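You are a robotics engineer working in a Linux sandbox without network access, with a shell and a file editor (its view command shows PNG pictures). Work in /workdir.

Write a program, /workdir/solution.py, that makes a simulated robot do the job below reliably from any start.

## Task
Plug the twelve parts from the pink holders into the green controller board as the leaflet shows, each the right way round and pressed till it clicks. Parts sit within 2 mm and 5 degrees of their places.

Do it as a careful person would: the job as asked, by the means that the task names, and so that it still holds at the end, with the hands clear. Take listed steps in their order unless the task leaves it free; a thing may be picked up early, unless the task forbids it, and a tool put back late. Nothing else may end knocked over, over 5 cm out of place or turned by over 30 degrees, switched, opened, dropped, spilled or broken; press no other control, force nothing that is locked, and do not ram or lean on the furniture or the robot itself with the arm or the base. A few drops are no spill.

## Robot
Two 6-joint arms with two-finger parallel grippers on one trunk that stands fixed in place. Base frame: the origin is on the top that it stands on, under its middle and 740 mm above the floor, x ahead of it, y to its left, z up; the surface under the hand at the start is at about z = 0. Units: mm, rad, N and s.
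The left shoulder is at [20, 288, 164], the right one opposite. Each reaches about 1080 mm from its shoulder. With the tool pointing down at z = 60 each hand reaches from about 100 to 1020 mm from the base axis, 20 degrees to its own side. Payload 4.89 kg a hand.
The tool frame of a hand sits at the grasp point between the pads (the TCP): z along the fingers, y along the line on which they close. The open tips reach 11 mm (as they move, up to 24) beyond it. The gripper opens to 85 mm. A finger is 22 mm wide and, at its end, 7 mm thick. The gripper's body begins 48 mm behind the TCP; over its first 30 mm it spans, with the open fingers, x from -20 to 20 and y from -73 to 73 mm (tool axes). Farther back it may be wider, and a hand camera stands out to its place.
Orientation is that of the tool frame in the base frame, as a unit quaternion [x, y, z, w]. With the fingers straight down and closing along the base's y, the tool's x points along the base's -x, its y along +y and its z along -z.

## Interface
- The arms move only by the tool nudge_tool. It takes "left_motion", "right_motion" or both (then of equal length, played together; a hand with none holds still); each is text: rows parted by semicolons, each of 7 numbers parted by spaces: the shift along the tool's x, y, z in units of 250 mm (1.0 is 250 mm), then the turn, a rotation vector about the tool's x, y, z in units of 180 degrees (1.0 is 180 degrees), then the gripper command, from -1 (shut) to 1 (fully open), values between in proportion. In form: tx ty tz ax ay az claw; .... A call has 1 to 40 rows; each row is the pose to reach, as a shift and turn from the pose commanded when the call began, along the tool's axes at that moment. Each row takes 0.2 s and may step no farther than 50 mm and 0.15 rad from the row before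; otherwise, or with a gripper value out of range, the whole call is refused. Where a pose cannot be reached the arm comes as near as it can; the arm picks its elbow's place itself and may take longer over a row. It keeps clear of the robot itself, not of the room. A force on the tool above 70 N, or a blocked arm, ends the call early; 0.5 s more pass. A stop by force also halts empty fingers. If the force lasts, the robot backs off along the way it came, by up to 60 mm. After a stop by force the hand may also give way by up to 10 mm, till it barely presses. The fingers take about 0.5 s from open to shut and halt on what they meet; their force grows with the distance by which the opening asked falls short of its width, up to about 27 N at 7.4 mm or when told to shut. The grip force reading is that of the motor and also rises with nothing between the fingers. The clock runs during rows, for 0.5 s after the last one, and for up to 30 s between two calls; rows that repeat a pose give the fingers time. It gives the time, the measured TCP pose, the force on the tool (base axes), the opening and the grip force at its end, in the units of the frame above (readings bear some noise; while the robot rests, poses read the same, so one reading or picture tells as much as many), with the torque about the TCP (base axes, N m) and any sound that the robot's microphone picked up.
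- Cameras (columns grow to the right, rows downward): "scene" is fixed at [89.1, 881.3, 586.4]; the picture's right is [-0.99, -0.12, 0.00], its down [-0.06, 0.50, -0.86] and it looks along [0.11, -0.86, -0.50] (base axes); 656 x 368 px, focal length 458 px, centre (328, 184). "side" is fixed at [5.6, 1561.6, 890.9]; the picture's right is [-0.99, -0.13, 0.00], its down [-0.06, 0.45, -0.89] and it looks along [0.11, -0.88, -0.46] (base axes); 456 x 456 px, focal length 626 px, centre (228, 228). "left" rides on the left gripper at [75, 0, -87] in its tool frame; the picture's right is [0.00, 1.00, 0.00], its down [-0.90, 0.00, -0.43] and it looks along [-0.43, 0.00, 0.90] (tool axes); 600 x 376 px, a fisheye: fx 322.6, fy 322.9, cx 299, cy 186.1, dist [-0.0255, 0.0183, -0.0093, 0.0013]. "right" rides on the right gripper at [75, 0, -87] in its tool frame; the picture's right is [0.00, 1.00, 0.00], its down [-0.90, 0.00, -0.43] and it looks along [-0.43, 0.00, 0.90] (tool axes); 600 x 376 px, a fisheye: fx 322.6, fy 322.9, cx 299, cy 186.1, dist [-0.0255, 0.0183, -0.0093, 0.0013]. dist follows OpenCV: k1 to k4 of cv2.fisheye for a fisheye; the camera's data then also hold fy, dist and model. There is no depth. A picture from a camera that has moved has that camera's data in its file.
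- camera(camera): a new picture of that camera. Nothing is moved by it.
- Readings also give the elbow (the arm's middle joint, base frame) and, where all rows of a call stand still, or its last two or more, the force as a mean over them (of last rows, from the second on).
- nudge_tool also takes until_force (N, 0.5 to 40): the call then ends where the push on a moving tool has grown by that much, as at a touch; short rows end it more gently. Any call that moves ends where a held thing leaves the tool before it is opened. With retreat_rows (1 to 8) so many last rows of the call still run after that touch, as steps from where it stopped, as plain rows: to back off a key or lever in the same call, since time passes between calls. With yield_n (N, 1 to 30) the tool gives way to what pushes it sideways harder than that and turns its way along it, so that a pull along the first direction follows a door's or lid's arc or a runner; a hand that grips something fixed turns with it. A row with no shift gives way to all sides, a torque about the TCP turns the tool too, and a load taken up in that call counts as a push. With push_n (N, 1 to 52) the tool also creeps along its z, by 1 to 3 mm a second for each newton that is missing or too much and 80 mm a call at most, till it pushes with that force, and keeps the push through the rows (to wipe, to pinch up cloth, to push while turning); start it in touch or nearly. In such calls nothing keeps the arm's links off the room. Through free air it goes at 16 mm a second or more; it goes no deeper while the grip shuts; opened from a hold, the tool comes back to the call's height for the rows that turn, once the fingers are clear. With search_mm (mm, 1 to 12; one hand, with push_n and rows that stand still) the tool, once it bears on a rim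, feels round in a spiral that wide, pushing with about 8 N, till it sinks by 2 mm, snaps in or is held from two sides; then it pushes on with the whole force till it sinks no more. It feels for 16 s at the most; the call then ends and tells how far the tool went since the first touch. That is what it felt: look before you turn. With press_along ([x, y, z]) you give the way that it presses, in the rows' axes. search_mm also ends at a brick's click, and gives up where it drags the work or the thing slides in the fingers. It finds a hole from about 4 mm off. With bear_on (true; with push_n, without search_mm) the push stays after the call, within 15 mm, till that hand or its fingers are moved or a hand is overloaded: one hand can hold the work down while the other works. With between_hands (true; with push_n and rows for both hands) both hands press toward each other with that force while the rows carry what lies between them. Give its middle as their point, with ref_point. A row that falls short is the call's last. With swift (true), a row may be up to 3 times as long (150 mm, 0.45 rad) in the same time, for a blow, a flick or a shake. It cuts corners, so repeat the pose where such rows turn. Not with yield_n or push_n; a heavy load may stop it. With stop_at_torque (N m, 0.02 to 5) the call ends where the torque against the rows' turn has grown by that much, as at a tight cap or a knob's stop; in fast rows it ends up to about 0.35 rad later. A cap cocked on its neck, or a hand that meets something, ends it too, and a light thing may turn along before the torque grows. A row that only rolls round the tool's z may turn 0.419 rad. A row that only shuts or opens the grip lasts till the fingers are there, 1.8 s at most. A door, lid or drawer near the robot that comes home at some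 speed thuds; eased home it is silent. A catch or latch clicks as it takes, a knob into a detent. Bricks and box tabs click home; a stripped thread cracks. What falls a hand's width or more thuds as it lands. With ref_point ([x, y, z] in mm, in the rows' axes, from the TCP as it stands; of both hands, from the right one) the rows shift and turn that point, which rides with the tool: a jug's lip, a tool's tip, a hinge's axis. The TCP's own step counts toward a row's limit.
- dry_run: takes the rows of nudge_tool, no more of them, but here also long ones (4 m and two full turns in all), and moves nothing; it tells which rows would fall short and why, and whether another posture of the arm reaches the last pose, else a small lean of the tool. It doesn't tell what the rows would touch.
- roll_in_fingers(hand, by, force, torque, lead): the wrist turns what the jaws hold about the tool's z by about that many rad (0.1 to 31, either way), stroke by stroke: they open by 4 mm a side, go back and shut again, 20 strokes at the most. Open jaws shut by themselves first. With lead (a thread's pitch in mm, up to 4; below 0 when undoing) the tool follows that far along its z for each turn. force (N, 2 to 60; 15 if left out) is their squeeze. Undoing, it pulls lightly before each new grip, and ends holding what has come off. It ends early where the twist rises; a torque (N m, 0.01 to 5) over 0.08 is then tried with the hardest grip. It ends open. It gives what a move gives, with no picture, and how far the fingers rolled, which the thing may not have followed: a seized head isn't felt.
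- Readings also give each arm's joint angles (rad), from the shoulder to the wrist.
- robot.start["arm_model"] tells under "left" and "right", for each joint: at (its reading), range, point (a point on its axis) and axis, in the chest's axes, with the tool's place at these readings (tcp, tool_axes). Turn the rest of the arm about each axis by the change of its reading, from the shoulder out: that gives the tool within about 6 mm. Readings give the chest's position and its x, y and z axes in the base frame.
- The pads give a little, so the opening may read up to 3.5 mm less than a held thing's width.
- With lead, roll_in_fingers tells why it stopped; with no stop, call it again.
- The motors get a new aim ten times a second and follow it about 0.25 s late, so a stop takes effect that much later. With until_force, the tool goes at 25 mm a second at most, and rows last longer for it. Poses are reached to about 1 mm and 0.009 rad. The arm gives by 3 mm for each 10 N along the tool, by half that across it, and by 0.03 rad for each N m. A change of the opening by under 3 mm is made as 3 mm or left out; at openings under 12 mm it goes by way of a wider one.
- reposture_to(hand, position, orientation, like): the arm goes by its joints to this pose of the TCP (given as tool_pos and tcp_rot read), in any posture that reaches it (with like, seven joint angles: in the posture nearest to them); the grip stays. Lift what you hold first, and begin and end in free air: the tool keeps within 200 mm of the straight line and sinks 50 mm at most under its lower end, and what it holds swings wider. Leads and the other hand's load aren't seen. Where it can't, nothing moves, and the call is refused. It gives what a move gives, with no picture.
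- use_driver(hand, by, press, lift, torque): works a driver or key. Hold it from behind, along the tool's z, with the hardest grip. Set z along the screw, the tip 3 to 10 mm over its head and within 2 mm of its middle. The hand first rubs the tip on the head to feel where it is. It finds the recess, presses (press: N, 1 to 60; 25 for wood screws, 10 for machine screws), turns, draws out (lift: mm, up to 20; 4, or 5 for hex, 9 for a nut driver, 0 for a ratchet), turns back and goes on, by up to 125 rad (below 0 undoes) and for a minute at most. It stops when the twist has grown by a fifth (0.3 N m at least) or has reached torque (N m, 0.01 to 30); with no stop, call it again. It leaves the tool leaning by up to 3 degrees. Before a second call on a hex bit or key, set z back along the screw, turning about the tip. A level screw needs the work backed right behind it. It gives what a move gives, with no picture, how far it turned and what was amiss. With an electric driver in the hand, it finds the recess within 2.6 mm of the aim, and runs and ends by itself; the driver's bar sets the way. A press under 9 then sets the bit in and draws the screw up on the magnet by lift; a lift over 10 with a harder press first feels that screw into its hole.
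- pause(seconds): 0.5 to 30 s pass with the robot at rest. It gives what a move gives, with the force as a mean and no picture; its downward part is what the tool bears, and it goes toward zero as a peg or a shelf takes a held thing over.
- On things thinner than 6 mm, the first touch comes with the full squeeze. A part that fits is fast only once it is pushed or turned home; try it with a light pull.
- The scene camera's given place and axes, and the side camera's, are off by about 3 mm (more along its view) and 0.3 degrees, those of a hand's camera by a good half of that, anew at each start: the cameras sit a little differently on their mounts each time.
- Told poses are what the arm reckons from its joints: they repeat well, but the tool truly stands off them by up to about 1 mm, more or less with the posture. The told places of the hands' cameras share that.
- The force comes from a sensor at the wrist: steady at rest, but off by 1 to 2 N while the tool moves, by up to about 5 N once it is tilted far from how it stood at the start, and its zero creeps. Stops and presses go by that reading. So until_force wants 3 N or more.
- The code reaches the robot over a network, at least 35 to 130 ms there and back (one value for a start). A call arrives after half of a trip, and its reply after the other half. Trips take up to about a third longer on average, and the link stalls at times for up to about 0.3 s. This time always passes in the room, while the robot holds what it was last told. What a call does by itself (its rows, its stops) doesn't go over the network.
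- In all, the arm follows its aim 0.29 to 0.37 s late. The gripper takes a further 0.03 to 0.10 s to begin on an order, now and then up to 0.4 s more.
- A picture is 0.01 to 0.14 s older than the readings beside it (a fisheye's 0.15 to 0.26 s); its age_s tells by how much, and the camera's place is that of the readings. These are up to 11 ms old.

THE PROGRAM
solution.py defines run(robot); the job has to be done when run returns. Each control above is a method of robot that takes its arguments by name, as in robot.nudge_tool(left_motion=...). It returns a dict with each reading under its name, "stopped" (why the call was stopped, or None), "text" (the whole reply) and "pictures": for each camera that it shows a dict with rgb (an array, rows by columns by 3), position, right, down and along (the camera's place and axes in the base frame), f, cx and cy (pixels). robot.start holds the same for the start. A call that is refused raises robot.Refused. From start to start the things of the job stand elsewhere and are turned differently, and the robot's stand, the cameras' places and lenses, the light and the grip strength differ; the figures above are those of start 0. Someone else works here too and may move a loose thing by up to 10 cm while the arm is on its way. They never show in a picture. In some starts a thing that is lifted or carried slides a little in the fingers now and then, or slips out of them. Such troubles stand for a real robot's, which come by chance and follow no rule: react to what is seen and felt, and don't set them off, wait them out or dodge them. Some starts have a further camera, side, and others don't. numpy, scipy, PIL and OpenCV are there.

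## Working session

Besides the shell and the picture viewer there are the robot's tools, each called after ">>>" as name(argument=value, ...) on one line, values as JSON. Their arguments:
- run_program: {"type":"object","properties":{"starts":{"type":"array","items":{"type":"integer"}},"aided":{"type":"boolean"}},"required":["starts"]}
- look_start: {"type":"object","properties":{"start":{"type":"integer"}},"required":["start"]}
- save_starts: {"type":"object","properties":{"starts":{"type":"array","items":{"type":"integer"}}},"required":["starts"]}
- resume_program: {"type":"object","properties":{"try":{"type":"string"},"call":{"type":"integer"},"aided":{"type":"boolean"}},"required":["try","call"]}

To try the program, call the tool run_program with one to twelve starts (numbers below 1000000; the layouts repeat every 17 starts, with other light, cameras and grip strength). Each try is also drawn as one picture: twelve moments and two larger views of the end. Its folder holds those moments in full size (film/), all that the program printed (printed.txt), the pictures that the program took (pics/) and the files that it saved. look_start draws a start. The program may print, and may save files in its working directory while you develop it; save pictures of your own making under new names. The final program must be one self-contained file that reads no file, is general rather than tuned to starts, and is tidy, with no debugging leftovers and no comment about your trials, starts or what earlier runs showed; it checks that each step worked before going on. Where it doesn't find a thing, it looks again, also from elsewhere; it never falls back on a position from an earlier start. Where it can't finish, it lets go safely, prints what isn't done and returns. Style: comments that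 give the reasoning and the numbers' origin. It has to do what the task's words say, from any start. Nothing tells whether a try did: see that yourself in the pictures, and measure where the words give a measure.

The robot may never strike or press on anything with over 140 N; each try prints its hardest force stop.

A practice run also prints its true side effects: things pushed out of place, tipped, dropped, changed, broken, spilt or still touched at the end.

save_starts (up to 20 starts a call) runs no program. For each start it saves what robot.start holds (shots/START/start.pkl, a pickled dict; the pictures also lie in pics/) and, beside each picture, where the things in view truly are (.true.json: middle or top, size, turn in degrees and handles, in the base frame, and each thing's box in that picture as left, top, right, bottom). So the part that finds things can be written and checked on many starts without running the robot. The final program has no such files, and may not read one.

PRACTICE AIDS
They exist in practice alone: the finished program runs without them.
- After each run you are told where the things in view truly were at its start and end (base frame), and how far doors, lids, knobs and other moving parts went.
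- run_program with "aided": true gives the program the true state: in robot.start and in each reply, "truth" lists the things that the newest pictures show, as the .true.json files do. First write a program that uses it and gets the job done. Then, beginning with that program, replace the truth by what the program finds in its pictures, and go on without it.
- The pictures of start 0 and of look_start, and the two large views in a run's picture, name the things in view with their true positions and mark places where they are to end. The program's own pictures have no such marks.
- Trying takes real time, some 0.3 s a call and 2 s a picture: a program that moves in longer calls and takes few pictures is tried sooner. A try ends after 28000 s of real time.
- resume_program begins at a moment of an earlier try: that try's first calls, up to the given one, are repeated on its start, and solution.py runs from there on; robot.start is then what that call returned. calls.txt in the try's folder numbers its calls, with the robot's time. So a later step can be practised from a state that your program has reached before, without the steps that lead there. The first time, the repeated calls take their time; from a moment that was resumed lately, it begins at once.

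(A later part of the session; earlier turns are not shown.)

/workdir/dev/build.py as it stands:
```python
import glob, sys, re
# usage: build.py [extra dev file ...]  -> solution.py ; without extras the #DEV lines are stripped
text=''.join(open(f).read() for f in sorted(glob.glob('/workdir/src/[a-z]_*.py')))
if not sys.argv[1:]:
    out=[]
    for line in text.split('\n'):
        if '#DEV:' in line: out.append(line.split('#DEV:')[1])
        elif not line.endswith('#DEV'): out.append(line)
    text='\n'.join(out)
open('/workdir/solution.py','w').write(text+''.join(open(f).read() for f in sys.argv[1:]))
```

```bash
cd /workdir && python dev/build.py && python dev/lint.py; sed -n 1,620p solution.py | cut -c1-140 | head -c 29000
```

```text
"""Plugs twelve parts into the controller board in the leaflet's order.

Lengths are in mm. A pose is a 4 x 4 matrix in the robot's base frame unless its name says otherwise.
"""
import itertools

import cv2
import numpy as np
from scipy import ndimage
from scipy.spatial.transform import Rotation


# ---------------------------------------------------------------- poses and pictures

def pose(rotation=np.eye(3), position=(0, 0, 0)):
    rotation, position = np.asarray(rotation, float), np.asarray(position, float)
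    out = np.zeros(np.broadcast_shapes(rotation.shape[:-2], position.shape[:-1]) + (4, 4))
    out[..., :3, :3], out[..., :3, 3], out[..., 3, 3] = rotation, position, 1
    return out


def turn(axis, angle):
    """Rotation matrices about the axis 'x', 'y' or 'z' (rad)."""
    angle = np.asarray(angle, float)
    i, j, k = {'x': (1, 2, 0), 'y': (2, 0, 1), 'z': (0, 1, 2)}[axis]
    out = np.zeros(angle.shape + (3, 3))
    out[..., i, i] = out[..., j, j] = np.cos(angle)
    out[..., j, i], out[..., i, j], out[..., k, k] = np.sin(angle), -np.sin(angle), 1
    return out


def place(poses, points):
    """The points (n x 3) of a frame in the frame's parent; poses may be a stack."""
    return points @ poses[..., :3, :3].swapaxes(-1, -2) + poses[..., None, :3, 3]


def shifted(poses, by):
    out = np.array(poses)
    out[..., :3, 3] += by
    return out


def nudged(start, step):
    """The pose shifted by step[:3] and turned by step[3:], both in its own axes."""
    return start @ pose(Rotation.from_rotvec(step[3:]).as_matrix(), step[:3])


def offset(start, end):
    """The step with which nudged() leads from start to end."""
    between = inverse(start) @ end
    return np.concatenate([between[..., :3, 3], Rotation.from_matrix(between[..., :3, :3]).as_rotvec()], -1)


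def unit(vectors):
    return vectors / (length(vectors)[..., None] + 1e-12)


def length(vectors):
    return np.linalg.norm(vectors, axis=-1)


def wrap(angle, about=0.0):
    return (angle - about + np.pi) % (2 * np.pi) - np.pi + about


def batches(items, size):
    return [items[start:start + size] for start in range(0, len(items), size)]


def box(low, high):
    return np.array(list(itertools.product(*zip(low, high))), float)


inverse = np.linalg.inv
rad = np.radians
UP = np.array([0.0, 0.0, 1.0])
DOWN = np.diag([-1.0, 1.0, -1.0])      # fingers straight down, closing along y


def sample(image, pixels):
    """Bilinear values of a float picture at pixels (... x 2)."""
    flat = pixels.reshape(-1, 2).astype(np.float32)
    rows = np.zeros((-(-len(flat) // 1024) * 1024 or 1024, 2), np.float32)      # remap wants a 2-D map
    rows[:len(flat)] = flat
    values = cv2.remap(image, rows.reshape(-1, 1024, 2), None, cv2.INTER_LINEAR, borderMode=cv2.BORDER_REPLICATE)
    return values.reshape((-1,) + image.shape[2:])[:len(flat)].reshape(pixels.shape[:-1] + image.shape[2:])


class View:
    """A picture with its camera; `clear` marks the pixels that the robot itself doesn't cover."""

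    def __init__(self, picture, mount=None):
        self.smooth = cv2.GaussianBlur(picture['rgb'].astype(np.float32), (0, 0), 0.7)
        axes = np.array([picture['right'], picture['down'], picture['along']], float).T
        self.told = pose(Rotation.from_matrix(axes).as_matrix(), picture['position'])
        self.mount = np.zeros(6) if mount is None else mount      # shared by all views of one camera
        self.focal = np.array([picture['f'], picture.get('fy', picture['f'])])
        self.centre = np.array([picture['cx'], picture['cy']])
        self.dist = picture.get('dist')
        self.clear = np.ones(self.smooth.shape[:2], np.uint8)

    @property
    def pose(self):
        return nudged(self.told, self.mount)

    @property
    def eye(self):
        return self.pose[:3, 3]

    def lens(self, points):
        """Pixels of points given in the camera's frame."""
        if self.dist is None:
            return self.focal * points[..., :2] / np.maximum(points[..., 2:], 1e-3) + self.centre
        radius = np.hypot(points[..., 0], points[..., 1]) + 1e-9
        angle = np.minimum(np.arctan2(radius, points[..., 2]), 1.5)
        bent = angle * np.polyval(np.r_[self.dist[::-1], 1], angle * angle)
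        return self.focal * points[..., :2] * (bent / radius)[..., None] + self.centre

    def project(self, points):
        camera = self.pose
        return self.lens((points - camera[:3, 3]) @ camera[:3, :3])

    def rays(self, pixels):
        """Unit directions of pixels in the base frame."""
        flat = (pixels - self.centre) / self.focal
        if self.dist is None:
            local = unit(np.concatenate([flat, np.ones_like(flat[..., :1])], -1))
        else:
            bent = angle = length(flat)[..., None]
            for _ in range(3):
                angle = bent / np.polyval(np.r_[self.dist[::-1], 1], angle * angle)
            local = np.concatenate([unit(flat) * np.sin(angle), np.cos(angle)], -1)
        return local @ self.pose[:3, :3].T

    def shows(self, pixels):
        height, width = self.clear.shape
        column, row = np.rint(pixels[..., 0]).astype(int), np.rint(pixels[..., 1]).astype(int)
        inside = (column > 0) & (column < width - 1) & (row > 0) & (row < height - 1)
        return inside & (self.clear[row.clip(0, height - 1), column.clip(0, width - 1)] > 0)

    def cover(self, points, margin=0):
        """Marks the convex hull of the points as hidden."""
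        hull = cv2.convexHull(np.rint(self.project(points)).astype(np.int32))
        cv2.fillConvexPoly(self.clear, hull, 0)
        if margin:
            cv2.polylines(self.clear, [hull], True, 0, 2 * margin)


# ---------------------------------------------------------------- the robot's body

SIDES = {'left': 1, 'right': -1}
# From arm_model: where the arms stand, their link lengths, and the offsets of the wrist.
SHOULDER = np.array([60.0, 420.0, 164.0])
UPPER_ARM, FOREARM, WRIST_ASIDE, WRIST_AHEAD, WRIST_TO_TCP = 425.0, 392.0, 134.0, 100.0, 242.0
# The joints' ranges, narrowed to keep the hand from going behind the pole and the wrist off the column, and to
# keep off the straight elbow and the straight wrist, where rows of tool poses no longer determine the joints.
JOINT_RANGE = np.array([[-2.2, 1.85], [-1.6, 1.9], [0.3, 2.75], [-1.1, 4.7], [0.4, 2.74], [-3.0, 3.0]])
CAMERA = pose(turn('y', rad(-25.5)) @ turn('z', rad(90)), (75, 0, -87))      # in the tool frame


def arm_frames(side, joints):
    """The tool's poses, and the arm's shoulder, elbow, forearm end and sideways direction."""
    q = np.moveaxis(np.asarray(joints, float), -1, 0)
    heading = turn('z', -side * q[0])
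    ahead, inward = heading[..., 0], -side * heading[..., 1]

    def link(reach, angle):
        return reach * (ahead * np.sin(angle)[..., None] + UP * np.cos(angle)[..., None])

    pitch = q[1] + q[2] - q[3]
    shoulder = SHOULDER * (1, side, 1) + 0 * ahead
    elbow = shoulder + link(UPPER_ARM, q[1])
    end = elbow + link(FOREARM, q[1] + q[2])
    wrist = end + WRIST_ASIDE * inward + link(WRIST_AHEAD, pitch + np.pi / 2)
    axes = heading @ turn('y', pitch) @ turn('x', side * (q[4] - np.pi / 2)) @ turn('z', side * q[5]) @ DOWN
    return pose(axes, wrist + WRIST_TO_TCP * axes[..., 2]), shoulder, elbow, end, inward


def tool_at(side, joints):
    return arm_frames(side, joints)[0]


def joints_for(side, tools):
    """Joint angles for tool poses in the posture that the arms start in; NaN where out of reach."""
    wrist = tools[..., :3, 3] - WRIST_TO_TCP * tools[..., :3, 2] - SHOULDER * (1, side, 1)
    radius = np.hypot(wrist[..., 0], wrist[..., 1])
    with np.errstate(invalid='ignore', divide='ignore'):
        heading = np.arctan2(wrist[..., 1], wrist[..., 0]) + side * np.arcsin(WRIST_ASIDE / radius)
        m = turn('z', -heading) @ tools[..., :3, :3] @ DOWN
        pitch = np.arctan2(m[..., 0, 2], m[..., 2, 2])
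        x = np.sqrt(radius ** 2 - WRIST_ASIDE ** 2) - WRIST_AHEAD * np.cos(pitch)
        z = wrist[..., 2] + WRIST_AHEAD * np.sin(pitch)
        elbow = np.arccos((x * x + z * z - UPPER_ARM ** 2 - FOREARM ** 2) / (2 * UPPER_ARM * FOREARM))
        lift = np.arctan2(x, z) - np.arctan2(FOREARM * np.sin(elbow), UPPER_ARM + FOREARM * np.cos(elbow))
        return np.stack([wrap(-side * heading), lift, elbow, wrap(lift + elbow - pitch, 1.8),
                         np.pi / 2 - side * np.arcsin(m[..., 1, 2].clip(-1, 1)),
                         side * np.arctan2(m[..., 1, 0], m[..., 1, 1])], -1)


# Balls that cover the hand (tool frame: x, y, z, radius): body, finger links, fingers both shut and open, camera,
# and the box opposite it.
HAND_BALLS = np.array([[0, 0, -150, 44], [0, 0, -118, 44], [0, 0, -82, 42], [0, 48, -72, 27], [0, -48, -72, 27],
                       [0, 28, -35, 26], [0, -28, -35, 26], [0, 0, 2, 22], [0, 46, -14, 24], [0, -46, -14, 24],
                       [80, 0, -98, 22], [52, 0, -112, 16], [-38, 0, -99, 30]], float)
# Balls per link and their radius: column, shoulder, upper arm, elbow, forearm, three wrist links.
LINK_BALLS = ((5, 68), (4, 62), (9, 53), (4, 58), (10, 41), (5, 42), (4, 42), (3, 42))
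BALL_RADII = np.concatenate([np.full(count, radius) for count, radius in LINK_BALLS] + [HAND_BALLS[:, 3]])
BALL_LINKS = np.concatenate([np.full(count, i) for i, (count, _) in enumerate(LINK_BALLS)] + [[8] * len(HAND_BALLS)])
# Between its own parts the robot keeps more room than their shapes need; dry_run shows by how much.
KEEP_RADII = BALL_RADII + np.r_[24, 28, 18, 18, 16, 22, 22, 30, 10, 38, 24, 12, 10, 10, 6, 6, 10, 20, 20, 24, 34, 60,
                                4, 4, 4, 4, 4, 5, 7, 10, 15, 23, [3] * 12, 0, 3, 4, 7, 7, 16, 16, -10, 14, 14, 0, 2, -3]
# Links that can meet within one arm: wrist and hand against column to upper arm, and hand against forearm.
OWN_PAIRS = np.nonzero((BALL_LINKS[:, None] >= 6) & (BALL_LINKS <= 2) | (BALL_LINKS[:, None] == 8) & (BALL_LINKS == 4))
# The pole between the arms: foot, bracket, the shaft that leans back, and the camera head on top of it.
POLE_BALLS = np.array([[-10, 0, 20, 56], [-10, 0, 60, 52]] + [[x, 0, 100, 36] for x in (-80, -40, 0, 25, 45)]
                      + [[-10 - 0.24 * z, 0, 100 + z, 28] for z in range(0, 900, 30)] + [[-145, 0, 870, 80]], float)


def arm_balls(side, joints):
    tool, shoulder, elbow, end, inward = arm_frames(side, joints)
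    along = tool[..., :3, 2]
    wrist = tool[..., :3, 3] - WRIST_TO_TCP * along
    links = ((shoulder - 155 * UP, shoulder + 20 * UP), (shoulder + 45 * inward, shoulder + 158 * inward),
             (0.9 * shoulder + 0.1 * elbow + 138 * inward, 0.1 * shoulder + 0.9 * elbow + 138 * inward),
             (elbow + 27 * inward, elbow + 150 * inward), (0.9 * elbow + 0.1 * end + 7 * inward, end + 7 * inward),
             (end - 13 * inward, end + 127 * inward), (1.1 * (end + WRIST_ASIDE * inward) - 0.1 * wrist, wrist),
             (wrist - 20 * along, wrist + 60 * along))
    balls = [np.linspace(a, b, count, axis=-2) for (a, b), (count, _) in zip(links, LINK_BALLS)]
    return np.concatenate(balls + [place(tool, HAND_BALLS[:, :3])], -2)


def tip_reach(gap):
    """How far the fingertips stand beyond the TCP: they swing on links 57 mm long (11 mm open, 24.5 shut)."""
    return np.sqrt(57.1 ** 2 - (gap / 2 - 4.9) ** 2) - 32.4


def finger_blocks(gap):
    """Corners of convex blocks that cover the fingers and their links, in the tool frame."""
    tip, half = tip_reach(gap), gap / 2
    outlines = ((11, [(half, tip), (half + 7.5, tip), (half + 14, tip - 34), (half, tip - 38)]),
                (14, [(half + 1, tip - 38), (half + 14, tip - 33), (half + 32, tip - 47), (half + 32, tip - 58),
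                      (half + 1, tip - 52)]),
                (20, [(half + 1, tip - 42), (half + 32, tip - 52), (70, -70), (70, -95), (5, -80)]))
    return [np.array([(x, sign * y, z) for x in (-width, width) for y, z in outline], float)
            for sign in (-1, 1) for width, outline in outlines] + [box((-38, -38, -100), (38, 38, -88))]


def hand_points(gap):
    """Points on the hand's surface, 4 mm apart on the fingertips and coarser further back."""
    tip, half = tip_reach(gap), gap / 2
    points = [(x, sign * (half + out), tip - back) for sign in (-1, 1) for x in np.linspace(-11, 11, 7)
              for out, back in ((0, 0), (3.7, 0), (7.5, 0))]
    points += [(x, sign * (half + out), tip - back) for sign in (-1, 1) for x in (-11, 0, 11)
               for back in (4, 9, 15, 22, 29, 36) for out in (0, 7.5 + 0.19 * back)]
    points += [(x, sign * (half + out), tip - back) for sign in (-1, 1) for x in (-17, 0, 17)
               for out, back in ((2, 45), (22, 41), (32, 48), (16, 58), (32, 60))]
    points += [(x, y, z) for x in (-20, 20) for y in np.linspace(-70, 70, 9) for z in (-55, -75, -92)]
    points += [(38 * np.cos(a), 38 * np.sin(a), z) for a in np.arange(12) * np.pi / 6 for z in (-72, -100, -130)]
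    points += [(x, y, z) for y in (-15, 0, 15) for x, z in ((62, -92), (87, -80), (98, -103), (-54, -79), (-54, -120))]
    return np.array(points, float)


# ---------------------------------------------------------------- keeping clear, and moving

class Trouble(Exception):
    """A step didn't work out; the caller looks again and tries anew."""


class Stuck(Trouble):
    """Nothing more can be tried for a part as things are, so that there is little use in going on with it."""


class Grid:
    """Square cells over the part of the bench that the arms can reach; rows run along x."""
    LOW, HIGH = np.array([-150.0, -1200.0]), np.array([950.0, 1000.0])

    def __init__(self, cell):
        self.cell = cell
        self.shape = tuple(((self.HIGH - self.LOW) / cell).astype(int))

    def index(self, points):
        cells = np.rint((points[..., :2] - self.LOW) / self.cell).astype(int)
        return cells[..., 0].clip(0, self.shape[0] - 1), cells[..., 1].clip(0, self.shape[1] - 1)

    def points(self, height=0.0):
        x, y = np.indices(self.shape) * self.cell + self.LOW[:, None, None]
        return np.stack([x, y, np.full(self.shape, height)], -1)

    def copied(self, grid, image):
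        """An image over another grid, in this one's cells."""
        return image[np.ix_(*(np.rint(np.arange(count) * self.cell / grid.cell).astype(int).clip(max=limit - 1)
                              for count, limit in zip(self.shape, grid.shape)))]

    def fill(self, image, points, value):
        """Paints the convex hull of the points."""
        corners = np.rint((points[:, 1::-1] - self.LOW[::-1]) / self.cell * 16).astype(np.int32)
        cv2.fillConvexPoly(image, cv2.convexHull(corners), float(value), shift=4)
        return image


def disc(radius):
    return cv2.getStructuringElement(cv2.MORPH_ELLIPSE, (2 * int(radius) + 1,) * 2)


FINE, COARSE = Grid(1.0), Grid(10.0)
LEAFLET_HEIGHT = 275.0


class Room:
    """What the arms must keep off: two walls, tall things on the bench, and low things under the fingers."""

    def __init__(self, back_wall, right_wall, tall, margins):
        self.back_wall, self.right_wall = back_wall, right_wall
        self.margins = margins      # how far the open bench reaches round each cell
        levels = np.arange(50) * COARSE.cell
        self.distance = ndimage.distance_transform_edt(levels >= tall[..., None]) * COARSE.cell - COARSE.cell / 2
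        self.near = self.wary = self.far = np.full(FINE.shape, 60.0, np.float32)

    def set_heights(self, heights, possible):
        """Fingers at work must stay over `near` and had better stay over `wary`; in the air they stay over `far`."""
        self.near = cv2.dilate(heights, disc(1))
        self.wary = cv2.dilate(np.maximum(heights, possible), disc(4))
        # Someone may have put a part anywhere: the tallest is 28.5 mm high, and stands 10 mm higher in a holder.
        self.far = cv2.dilate(np.maximum(self.wary + 12, possible.clip(max=10) + 33), np.ones((17, 17), np.uint8))

    def risk_of_loss(self, points):
        """A part that slips from low down over open bench doesn't get far, and is found and picked up again."""
        return (points[..., 2] - 90).clip(0) / 60 + (110 - self.margins[COARSE.index(points)]).clip(0) / 25

    def from_tall_things(self, points):
        cells = (points - np.r_[Grid.LOW, 0]) / COARSE.cell
        return ndimage.map_coordinates(self.distance, np.moveaxis(cells, -1, 0), order=1, mode='nearest')

    def clearance(self, balls):
        things = self.from_tall_things(balls)
        walls = np.minimum(self.back_wall - balls[..., 0], balls[..., 1] - self.right_wall)
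        arm = np.minimum(np.minimum(things, walls) - 15, np.where(BALL_LINKS < 8, balls[..., 2] - 50, np.inf))
        # The column can't move, and the fingers are checked by their own points.
        return (arm - BALL_RADII + np.where(BALL_LINKS == 8, 10, 0))[..., BALL_LINKS > 0].min(-1)


def ball_gap(balls, radii, others, other_radii):
    squares = (balls ** 2).sum(-1)[..., None] + (others ** 2).sum(-1) - 2 * balls @ others.T
    return (np.sqrt(squares.clip(0)) - radii[:, None] - other_radii).min((-1, -2))


ROW_SHIFT, ROW_TURN = 42.0, 0.135      # a little under the 50 mm and 0.15 rad that a row may take


class Arm:
    def __init__(self, cell, name):
        self.cell, self.name, self.side = cell, name, SIDES[name]
        self.opening = 85.0                # as commanded
        self.load = np.zeros((0, 3))       # points of what it holds, in the tool frame
        self.mount = np.zeros(6)           # how far its camera sits off the told pose
        self.cast = None                   # its camera's colour cast
        self.frame = None                  # a view with the fingers open, which tells what they cover
        self.blocked = []                  # joint angles at which it has got stuck, and isn't sent again
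        self.trail = []                    # the corners of its last ways through the air

    def reading(self, key):
        return np.array(self.cell.readings[f'{self.name}_{key}'], float)

    @property
    def other(self):
        return next(arm for arm in self.cell.arms if arm is not self)

    @property
    def tool(self):
        return pose(Rotation.from_quat(self.reading('tcp_rot')).as_matrix(), self.reading('tool_pos'))

    @property
    def joints(self):
        return np.delete(self.reading('joint angles'), 2)      # the third reading is a joint that this arm lacks

    @property
    def gap(self):
        return float(self.reading('finger_gap'))

    @property
    def caution(self):
        """If the arm has got stuck, the robot may want more room between its parts than is reckoned here."""
        return 8 * min(len(self.blocked), 3)

    def clearances(self, joints):
        """Room to spare (below 0: none) towards the arm itself, the pole, the room, and places where it got stuck."""
        balls, (a, b) = arm_balls(self.side, joints), OWN_PAIRS
        own = (length(balls[:, a] - balls[:, b]) - KEEP_RADII[a] - KEEP_RADII[b]).min(-1)
        pole = ball_gap(balls, KEEP_RADII, POLE_BALLS[:, :3], POLE_BALLS[:, 3] + 6)
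        # With the wrist over the column the first joint would have to jump.
        wrist = length(balls[:, BALL_LINKS == 6][:, -1, :2] - SHOULDER[:2] * (1, self.side)) - WRIST_ASIDE - 25
        stuck = [200 * (length(joints - angles) - 0.2) for angles in self.blocked]
        return np.array([own - self.caution, pole - self.caution, wrist, self.cell.room.clearance(balls), *stuck])

    def own_clearance(self, joints):
        """The least of the clearances; -inf for joint angles out of range."""
        valid = ((joints > JOINT_RANGE[:, 0]) & (joints < JOINT_RANGE[:, 1])).all(-1)
        out = np.full(valid.shape, -np.inf)
        if valid.any():
            out[valid] = self.clearances(joints[valid]).min(0)
        return out

    def clearance_to_other(self, joints, other_joints=None):
        others = arm_balls(-self.side, self.other.joints if other_joints is None else other_joints)
        return ball_gap(arm_balls(self.side, joints), KEEP_RADII, others, KEEP_RADII) - self.caution

    def air_clearances(self, joints):
        """The clearances on a way through the air: also to the other arm, and of fingers and load over the bench."""
        points = place(tool_at(self.side, joints), np.r_[hand_points(self.gap), self.load])
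        over = (points[..., 2] - self.cell.room.far[FINE.index(points)]).min(-1)
        return np.array([over, self.clearance_to_other(joints), *self.clearances(joints)]).T

    def carrying_ways(self, goal):
        """Lists of joint waypoints for a load, the safest first: the plain way, and flat arcs to either side."""
        ends, shares = np.array([self.joints, goal]), np.linspace(0, 1, 7)[:, None]
        plain, (a, b) = np.linspace(*ends, 7), tool_at(self.side, ends)[:, :3, 3]
        bow, aside = np.sin(np.pi * shares), np.cross(unit(b - a + 1e-6), UP)
        lines = np.array([tool_at(self.side, plain)[:, :3, 3]]
                         + [a + shares * (b - a) + bow * swerve * aside + bow ** 0.3 * rise * UP
                            for swerve in range(-180, 181, 45) for rise in (15, 45, 90, 150)])
        costs = (length(np.diff(lines, axis=1)).sum(1) + 200) * (1 + self.cell.room.risk_of_loss(lines).mean(1))
        costs[0] *= 0.85      # it has no corners
        # A slanting hand may have to straighten up on the way, to get its camera past the forearm.
        upright = plain.copy()
        upright[:, 3], upright[:, 4] = plain[:, 1] + plain[:, 2], np.pi / 2
        rotations = tool_at(self.side, np.array([plain, upright]))[..., :3, :3]
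        for i in np.argsort(costs):
            if i == 0:
                yield ends
                continue
            for vias in joints_for(self.side, pose(rotations, lines[i]))[:, 1:-1]:
                way = np.insert(ends, 1, vias, 0)
                if (self.own_clearance(vias) > 0).all() and np.abs(np.diff(way, axis=0)).max() < 1.5:
                    yield way

    def route(self, goal):
        """Joint waypoints to the goal: straight if that is free, else by way of one or two drawn at random."""
        start = self.joints
        ends = np.minimum(self.air_clearances(np.array([start, goal])), 0) - 1

        def free(a, b, slack=0):
            # Near an end that is itself tight, the way may be as tight as that end, in that one respect.
            way = np.linspace(a, b, int(np.abs(b - a).max() / 0.035) + 2)
            floor = (ends[:, None] + 100 * length(way - np.array([[start], [goal]]))[..., None]).min(0).clip(max=-slack)
            return all((self.air_clearances(way[part]) >= floor[part]).all()
                       for part in (slice(2, None, 5), slice(None)) if len(way[part]))

        for way in self.carrying_ways(goal) if len(self.load) else [[start, goal]]:
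            if all(map(free, way, way[1:])):
                return list(way[1:])
        raised = [[q for q in joints_for(self.side, shifted(np.array([tool_at(self.side, end)] * 4),
                                                            np.outer((30, 70, 140, 240), UP)))
                   if length(q - end) < 1] for end in (start, goal)]
        for a, b in zip(*raised):
            if free(start, a) and free(a, b) and free(b, goal):
                return [a, b, goal]
        random = self.cell.random
        from_start, from_goal = [[start]], [[goal]]

        def vias():
            yield from raised[0] + raised[1]
            for scatter in (0.15, 0.3, 0.45, 0.6, 0.8):
                some = np.linspace(start, goal, 150) + random.normal(0, scatter, (150, 6)) * (1, 0.7, 0.7, 1, 0.5, 0.7)
                some = some[(self.air_clearances(some).min(1) > 5) & (self.own_clearance(some) > 5)]
                risks = self.cell.room.risk_of_loss(tool_at(self.side, some)[:, :3, 3]) * bool(len(self.load))
                yield from some[np.argsort(length(some - start) + length(some - goal) + 0.5 * risks)][:40]
            # The way that the arm has come is a way out, even if the map has shifted a little since.
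            back = [start]
            for corner in self.trail[::-1]:
                if free(back[-1], corner, slack=9):
                    back = back + [corner]
                    from_start[:] = [back]
                    yield corner

        for via in vias():
            joined = []
            for tree in (from_start, from_goal):
                nearest = sorted(tree, key=lambda way: length(way[-1] - via) + 0.3 * len(way))[:3]
                way = next((way + [via] for way in nearest if way[-1] is via or free(way[-1], via)), None)
                if way:
                    tree.append(way)
                    joined.append(way)
            if len(joined) == 2:
                return joined[0][1:] + joined[1][-2::-1]
        raise Trouble(f'no free way for the {self.name} arm')

    def play(self, tools, **options):
        """One call that runs through the tool poses."""
        steps = offset(self.tool, np.array(tools)) / (250, 250, 250, np.pi, np.pi, np.pi)
        claw = np.clip(self.opening / 42.5 - 1, -1, 1)
        rows = '; '.join(' '.join(f'{value:.6f}' for value in (*step, claw)) for step in steps)
        return self.cell.act(self.cell.robot.nudge_tool, **{self.name + '_motion': rows}, **options)

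    def check_arrival(self, goal, reply, slack=4.0):
        miss = offset(goal, self.tool)
        if 'held thing left' in (reply['stopped'] or ''):
            raise Trouble(f'the {self.name} hand has lost its load')
        if reply['stopped'] or length(miss[:3]) > slack or length(miss[3:]) > slack / 100:
            self.blocked.append(self.joints)
            self.cell.knocks += any(words in (reply['stopped'] or '') for words in ('was blocked', 'passed its limit'))
            raise Trouble(f"the {self.name} hand stopped {length(miss[:3]):.0f} mm short ({reply['stopped']})")

    def go_joints(self, goal):
        """Moves through the air, evenly in the joints, and comes to rest."""
        corners = [self.joints] + self.route(goal)
        self.trail = self.trail[-10:] + corners[:-1]
        dense = np.concatenate([np.linspace(a, b, 200) for a, b in zip(corners, corners[1:])])
        tools = tool_at(self.side, dense)
        steps = offset(tools[:-1], tools[1:])
        effort = np.max([length(steps[:, :3]) / ROW_SHIFT, length(steps[:, 3:]) / ROW_TURN,
                         np.abs(np.diff(dense, axis=0)).max(1) / 0.2], 0)
        spent = np.r_[0, np.cumsum(effort)] * (1.6 if len(self.load) else 1)      # a load is carried more gently
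        # Each corner is a row of its own, and is held for one more so that the lagging arm doesn't cut it.
        marks = spent[::200].tolist() + [spent[-1]]
        stops = np.concatenate([np.r_[np.linspace(a, b, int(b - a) + 2)[1:], b] for a, b in zip(marks, marks[1:])])
        rows = tool_at(self.side, np.stack([np.interp(stops, spent, angles) for angles in dense.T], -1))
        for chunk in np.array_split(rows, -(-len(rows) // 22)):      # short calls turn by less than half a turn
            self.check_arrival(chunk[-1], self.play(chunk), slack=8.0)      # long moves end up to 5 mm off

    def go(self, tool):
        goal = joints_for(self.side, tool)
        if not np.isfinite(goal).all():
            raise Trouble(f'out of reach for the {self.name} arm')
        self.go_joints(goal)

    def slide(self, goal, step=20.0, **options):
        """Moves the tool along a straight line."""
        way = offset(self.tool, goal)
        count = int(max(length(way[:3]) / step, length(way[3:]) / 0.08)) + 1
        return self.play([nudged(self.tool, way * min(i / count, 1)) for i in range(1, count + 2)], **options)

    def reach(self, goal, step=20.0):
        """Slides to the goal, with a second go if friction or the give of the arm has left it off."""
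        reply = self.slide(goal, step)
        if not reply['stopped'] and length(offset(goal, self.tool)[:3]) > 1.2:
            reply = self.slide(goal, step)
        self.check_arrival(goal, reply)

    def set_opening(self, opening):
        self.opening = opening
        self.play([self.tool] * 3)

    def view(self, picture):
        view = View(picture, self.mount)
        view.arm = self
        self.cell.mask_robot(view)
        for block in finger_blocks(self.gap):
            view.cover(place(self.tool, block), 4)
        self.cast = balance(view, self.cast)
        return view

    def look(self):
        return self.view(self.cell.robot.camera(camera=self.name)['pictures'][self.name])


# Out of the way: leaning back with the hand high over the shoulder, or upright and turned so that the
# shoulder's housing leaves the bench beside the column free.
PARKS = np.array([[heading, lift, elbow, lift + elbow, np.pi / 2, 0] for heading, lift, elbow in
                  ((0, -0.45, 1.1), (0.7, -0.1, 0.6), (1.5, 0, 0.5), (-0.7, -0.3, 0.9), (-1.5, 0, 0.5))])
TIME_LIMIT = 4500.0      # s; five times what the job takes without mishaps


class Cell:
    """The robot with
```

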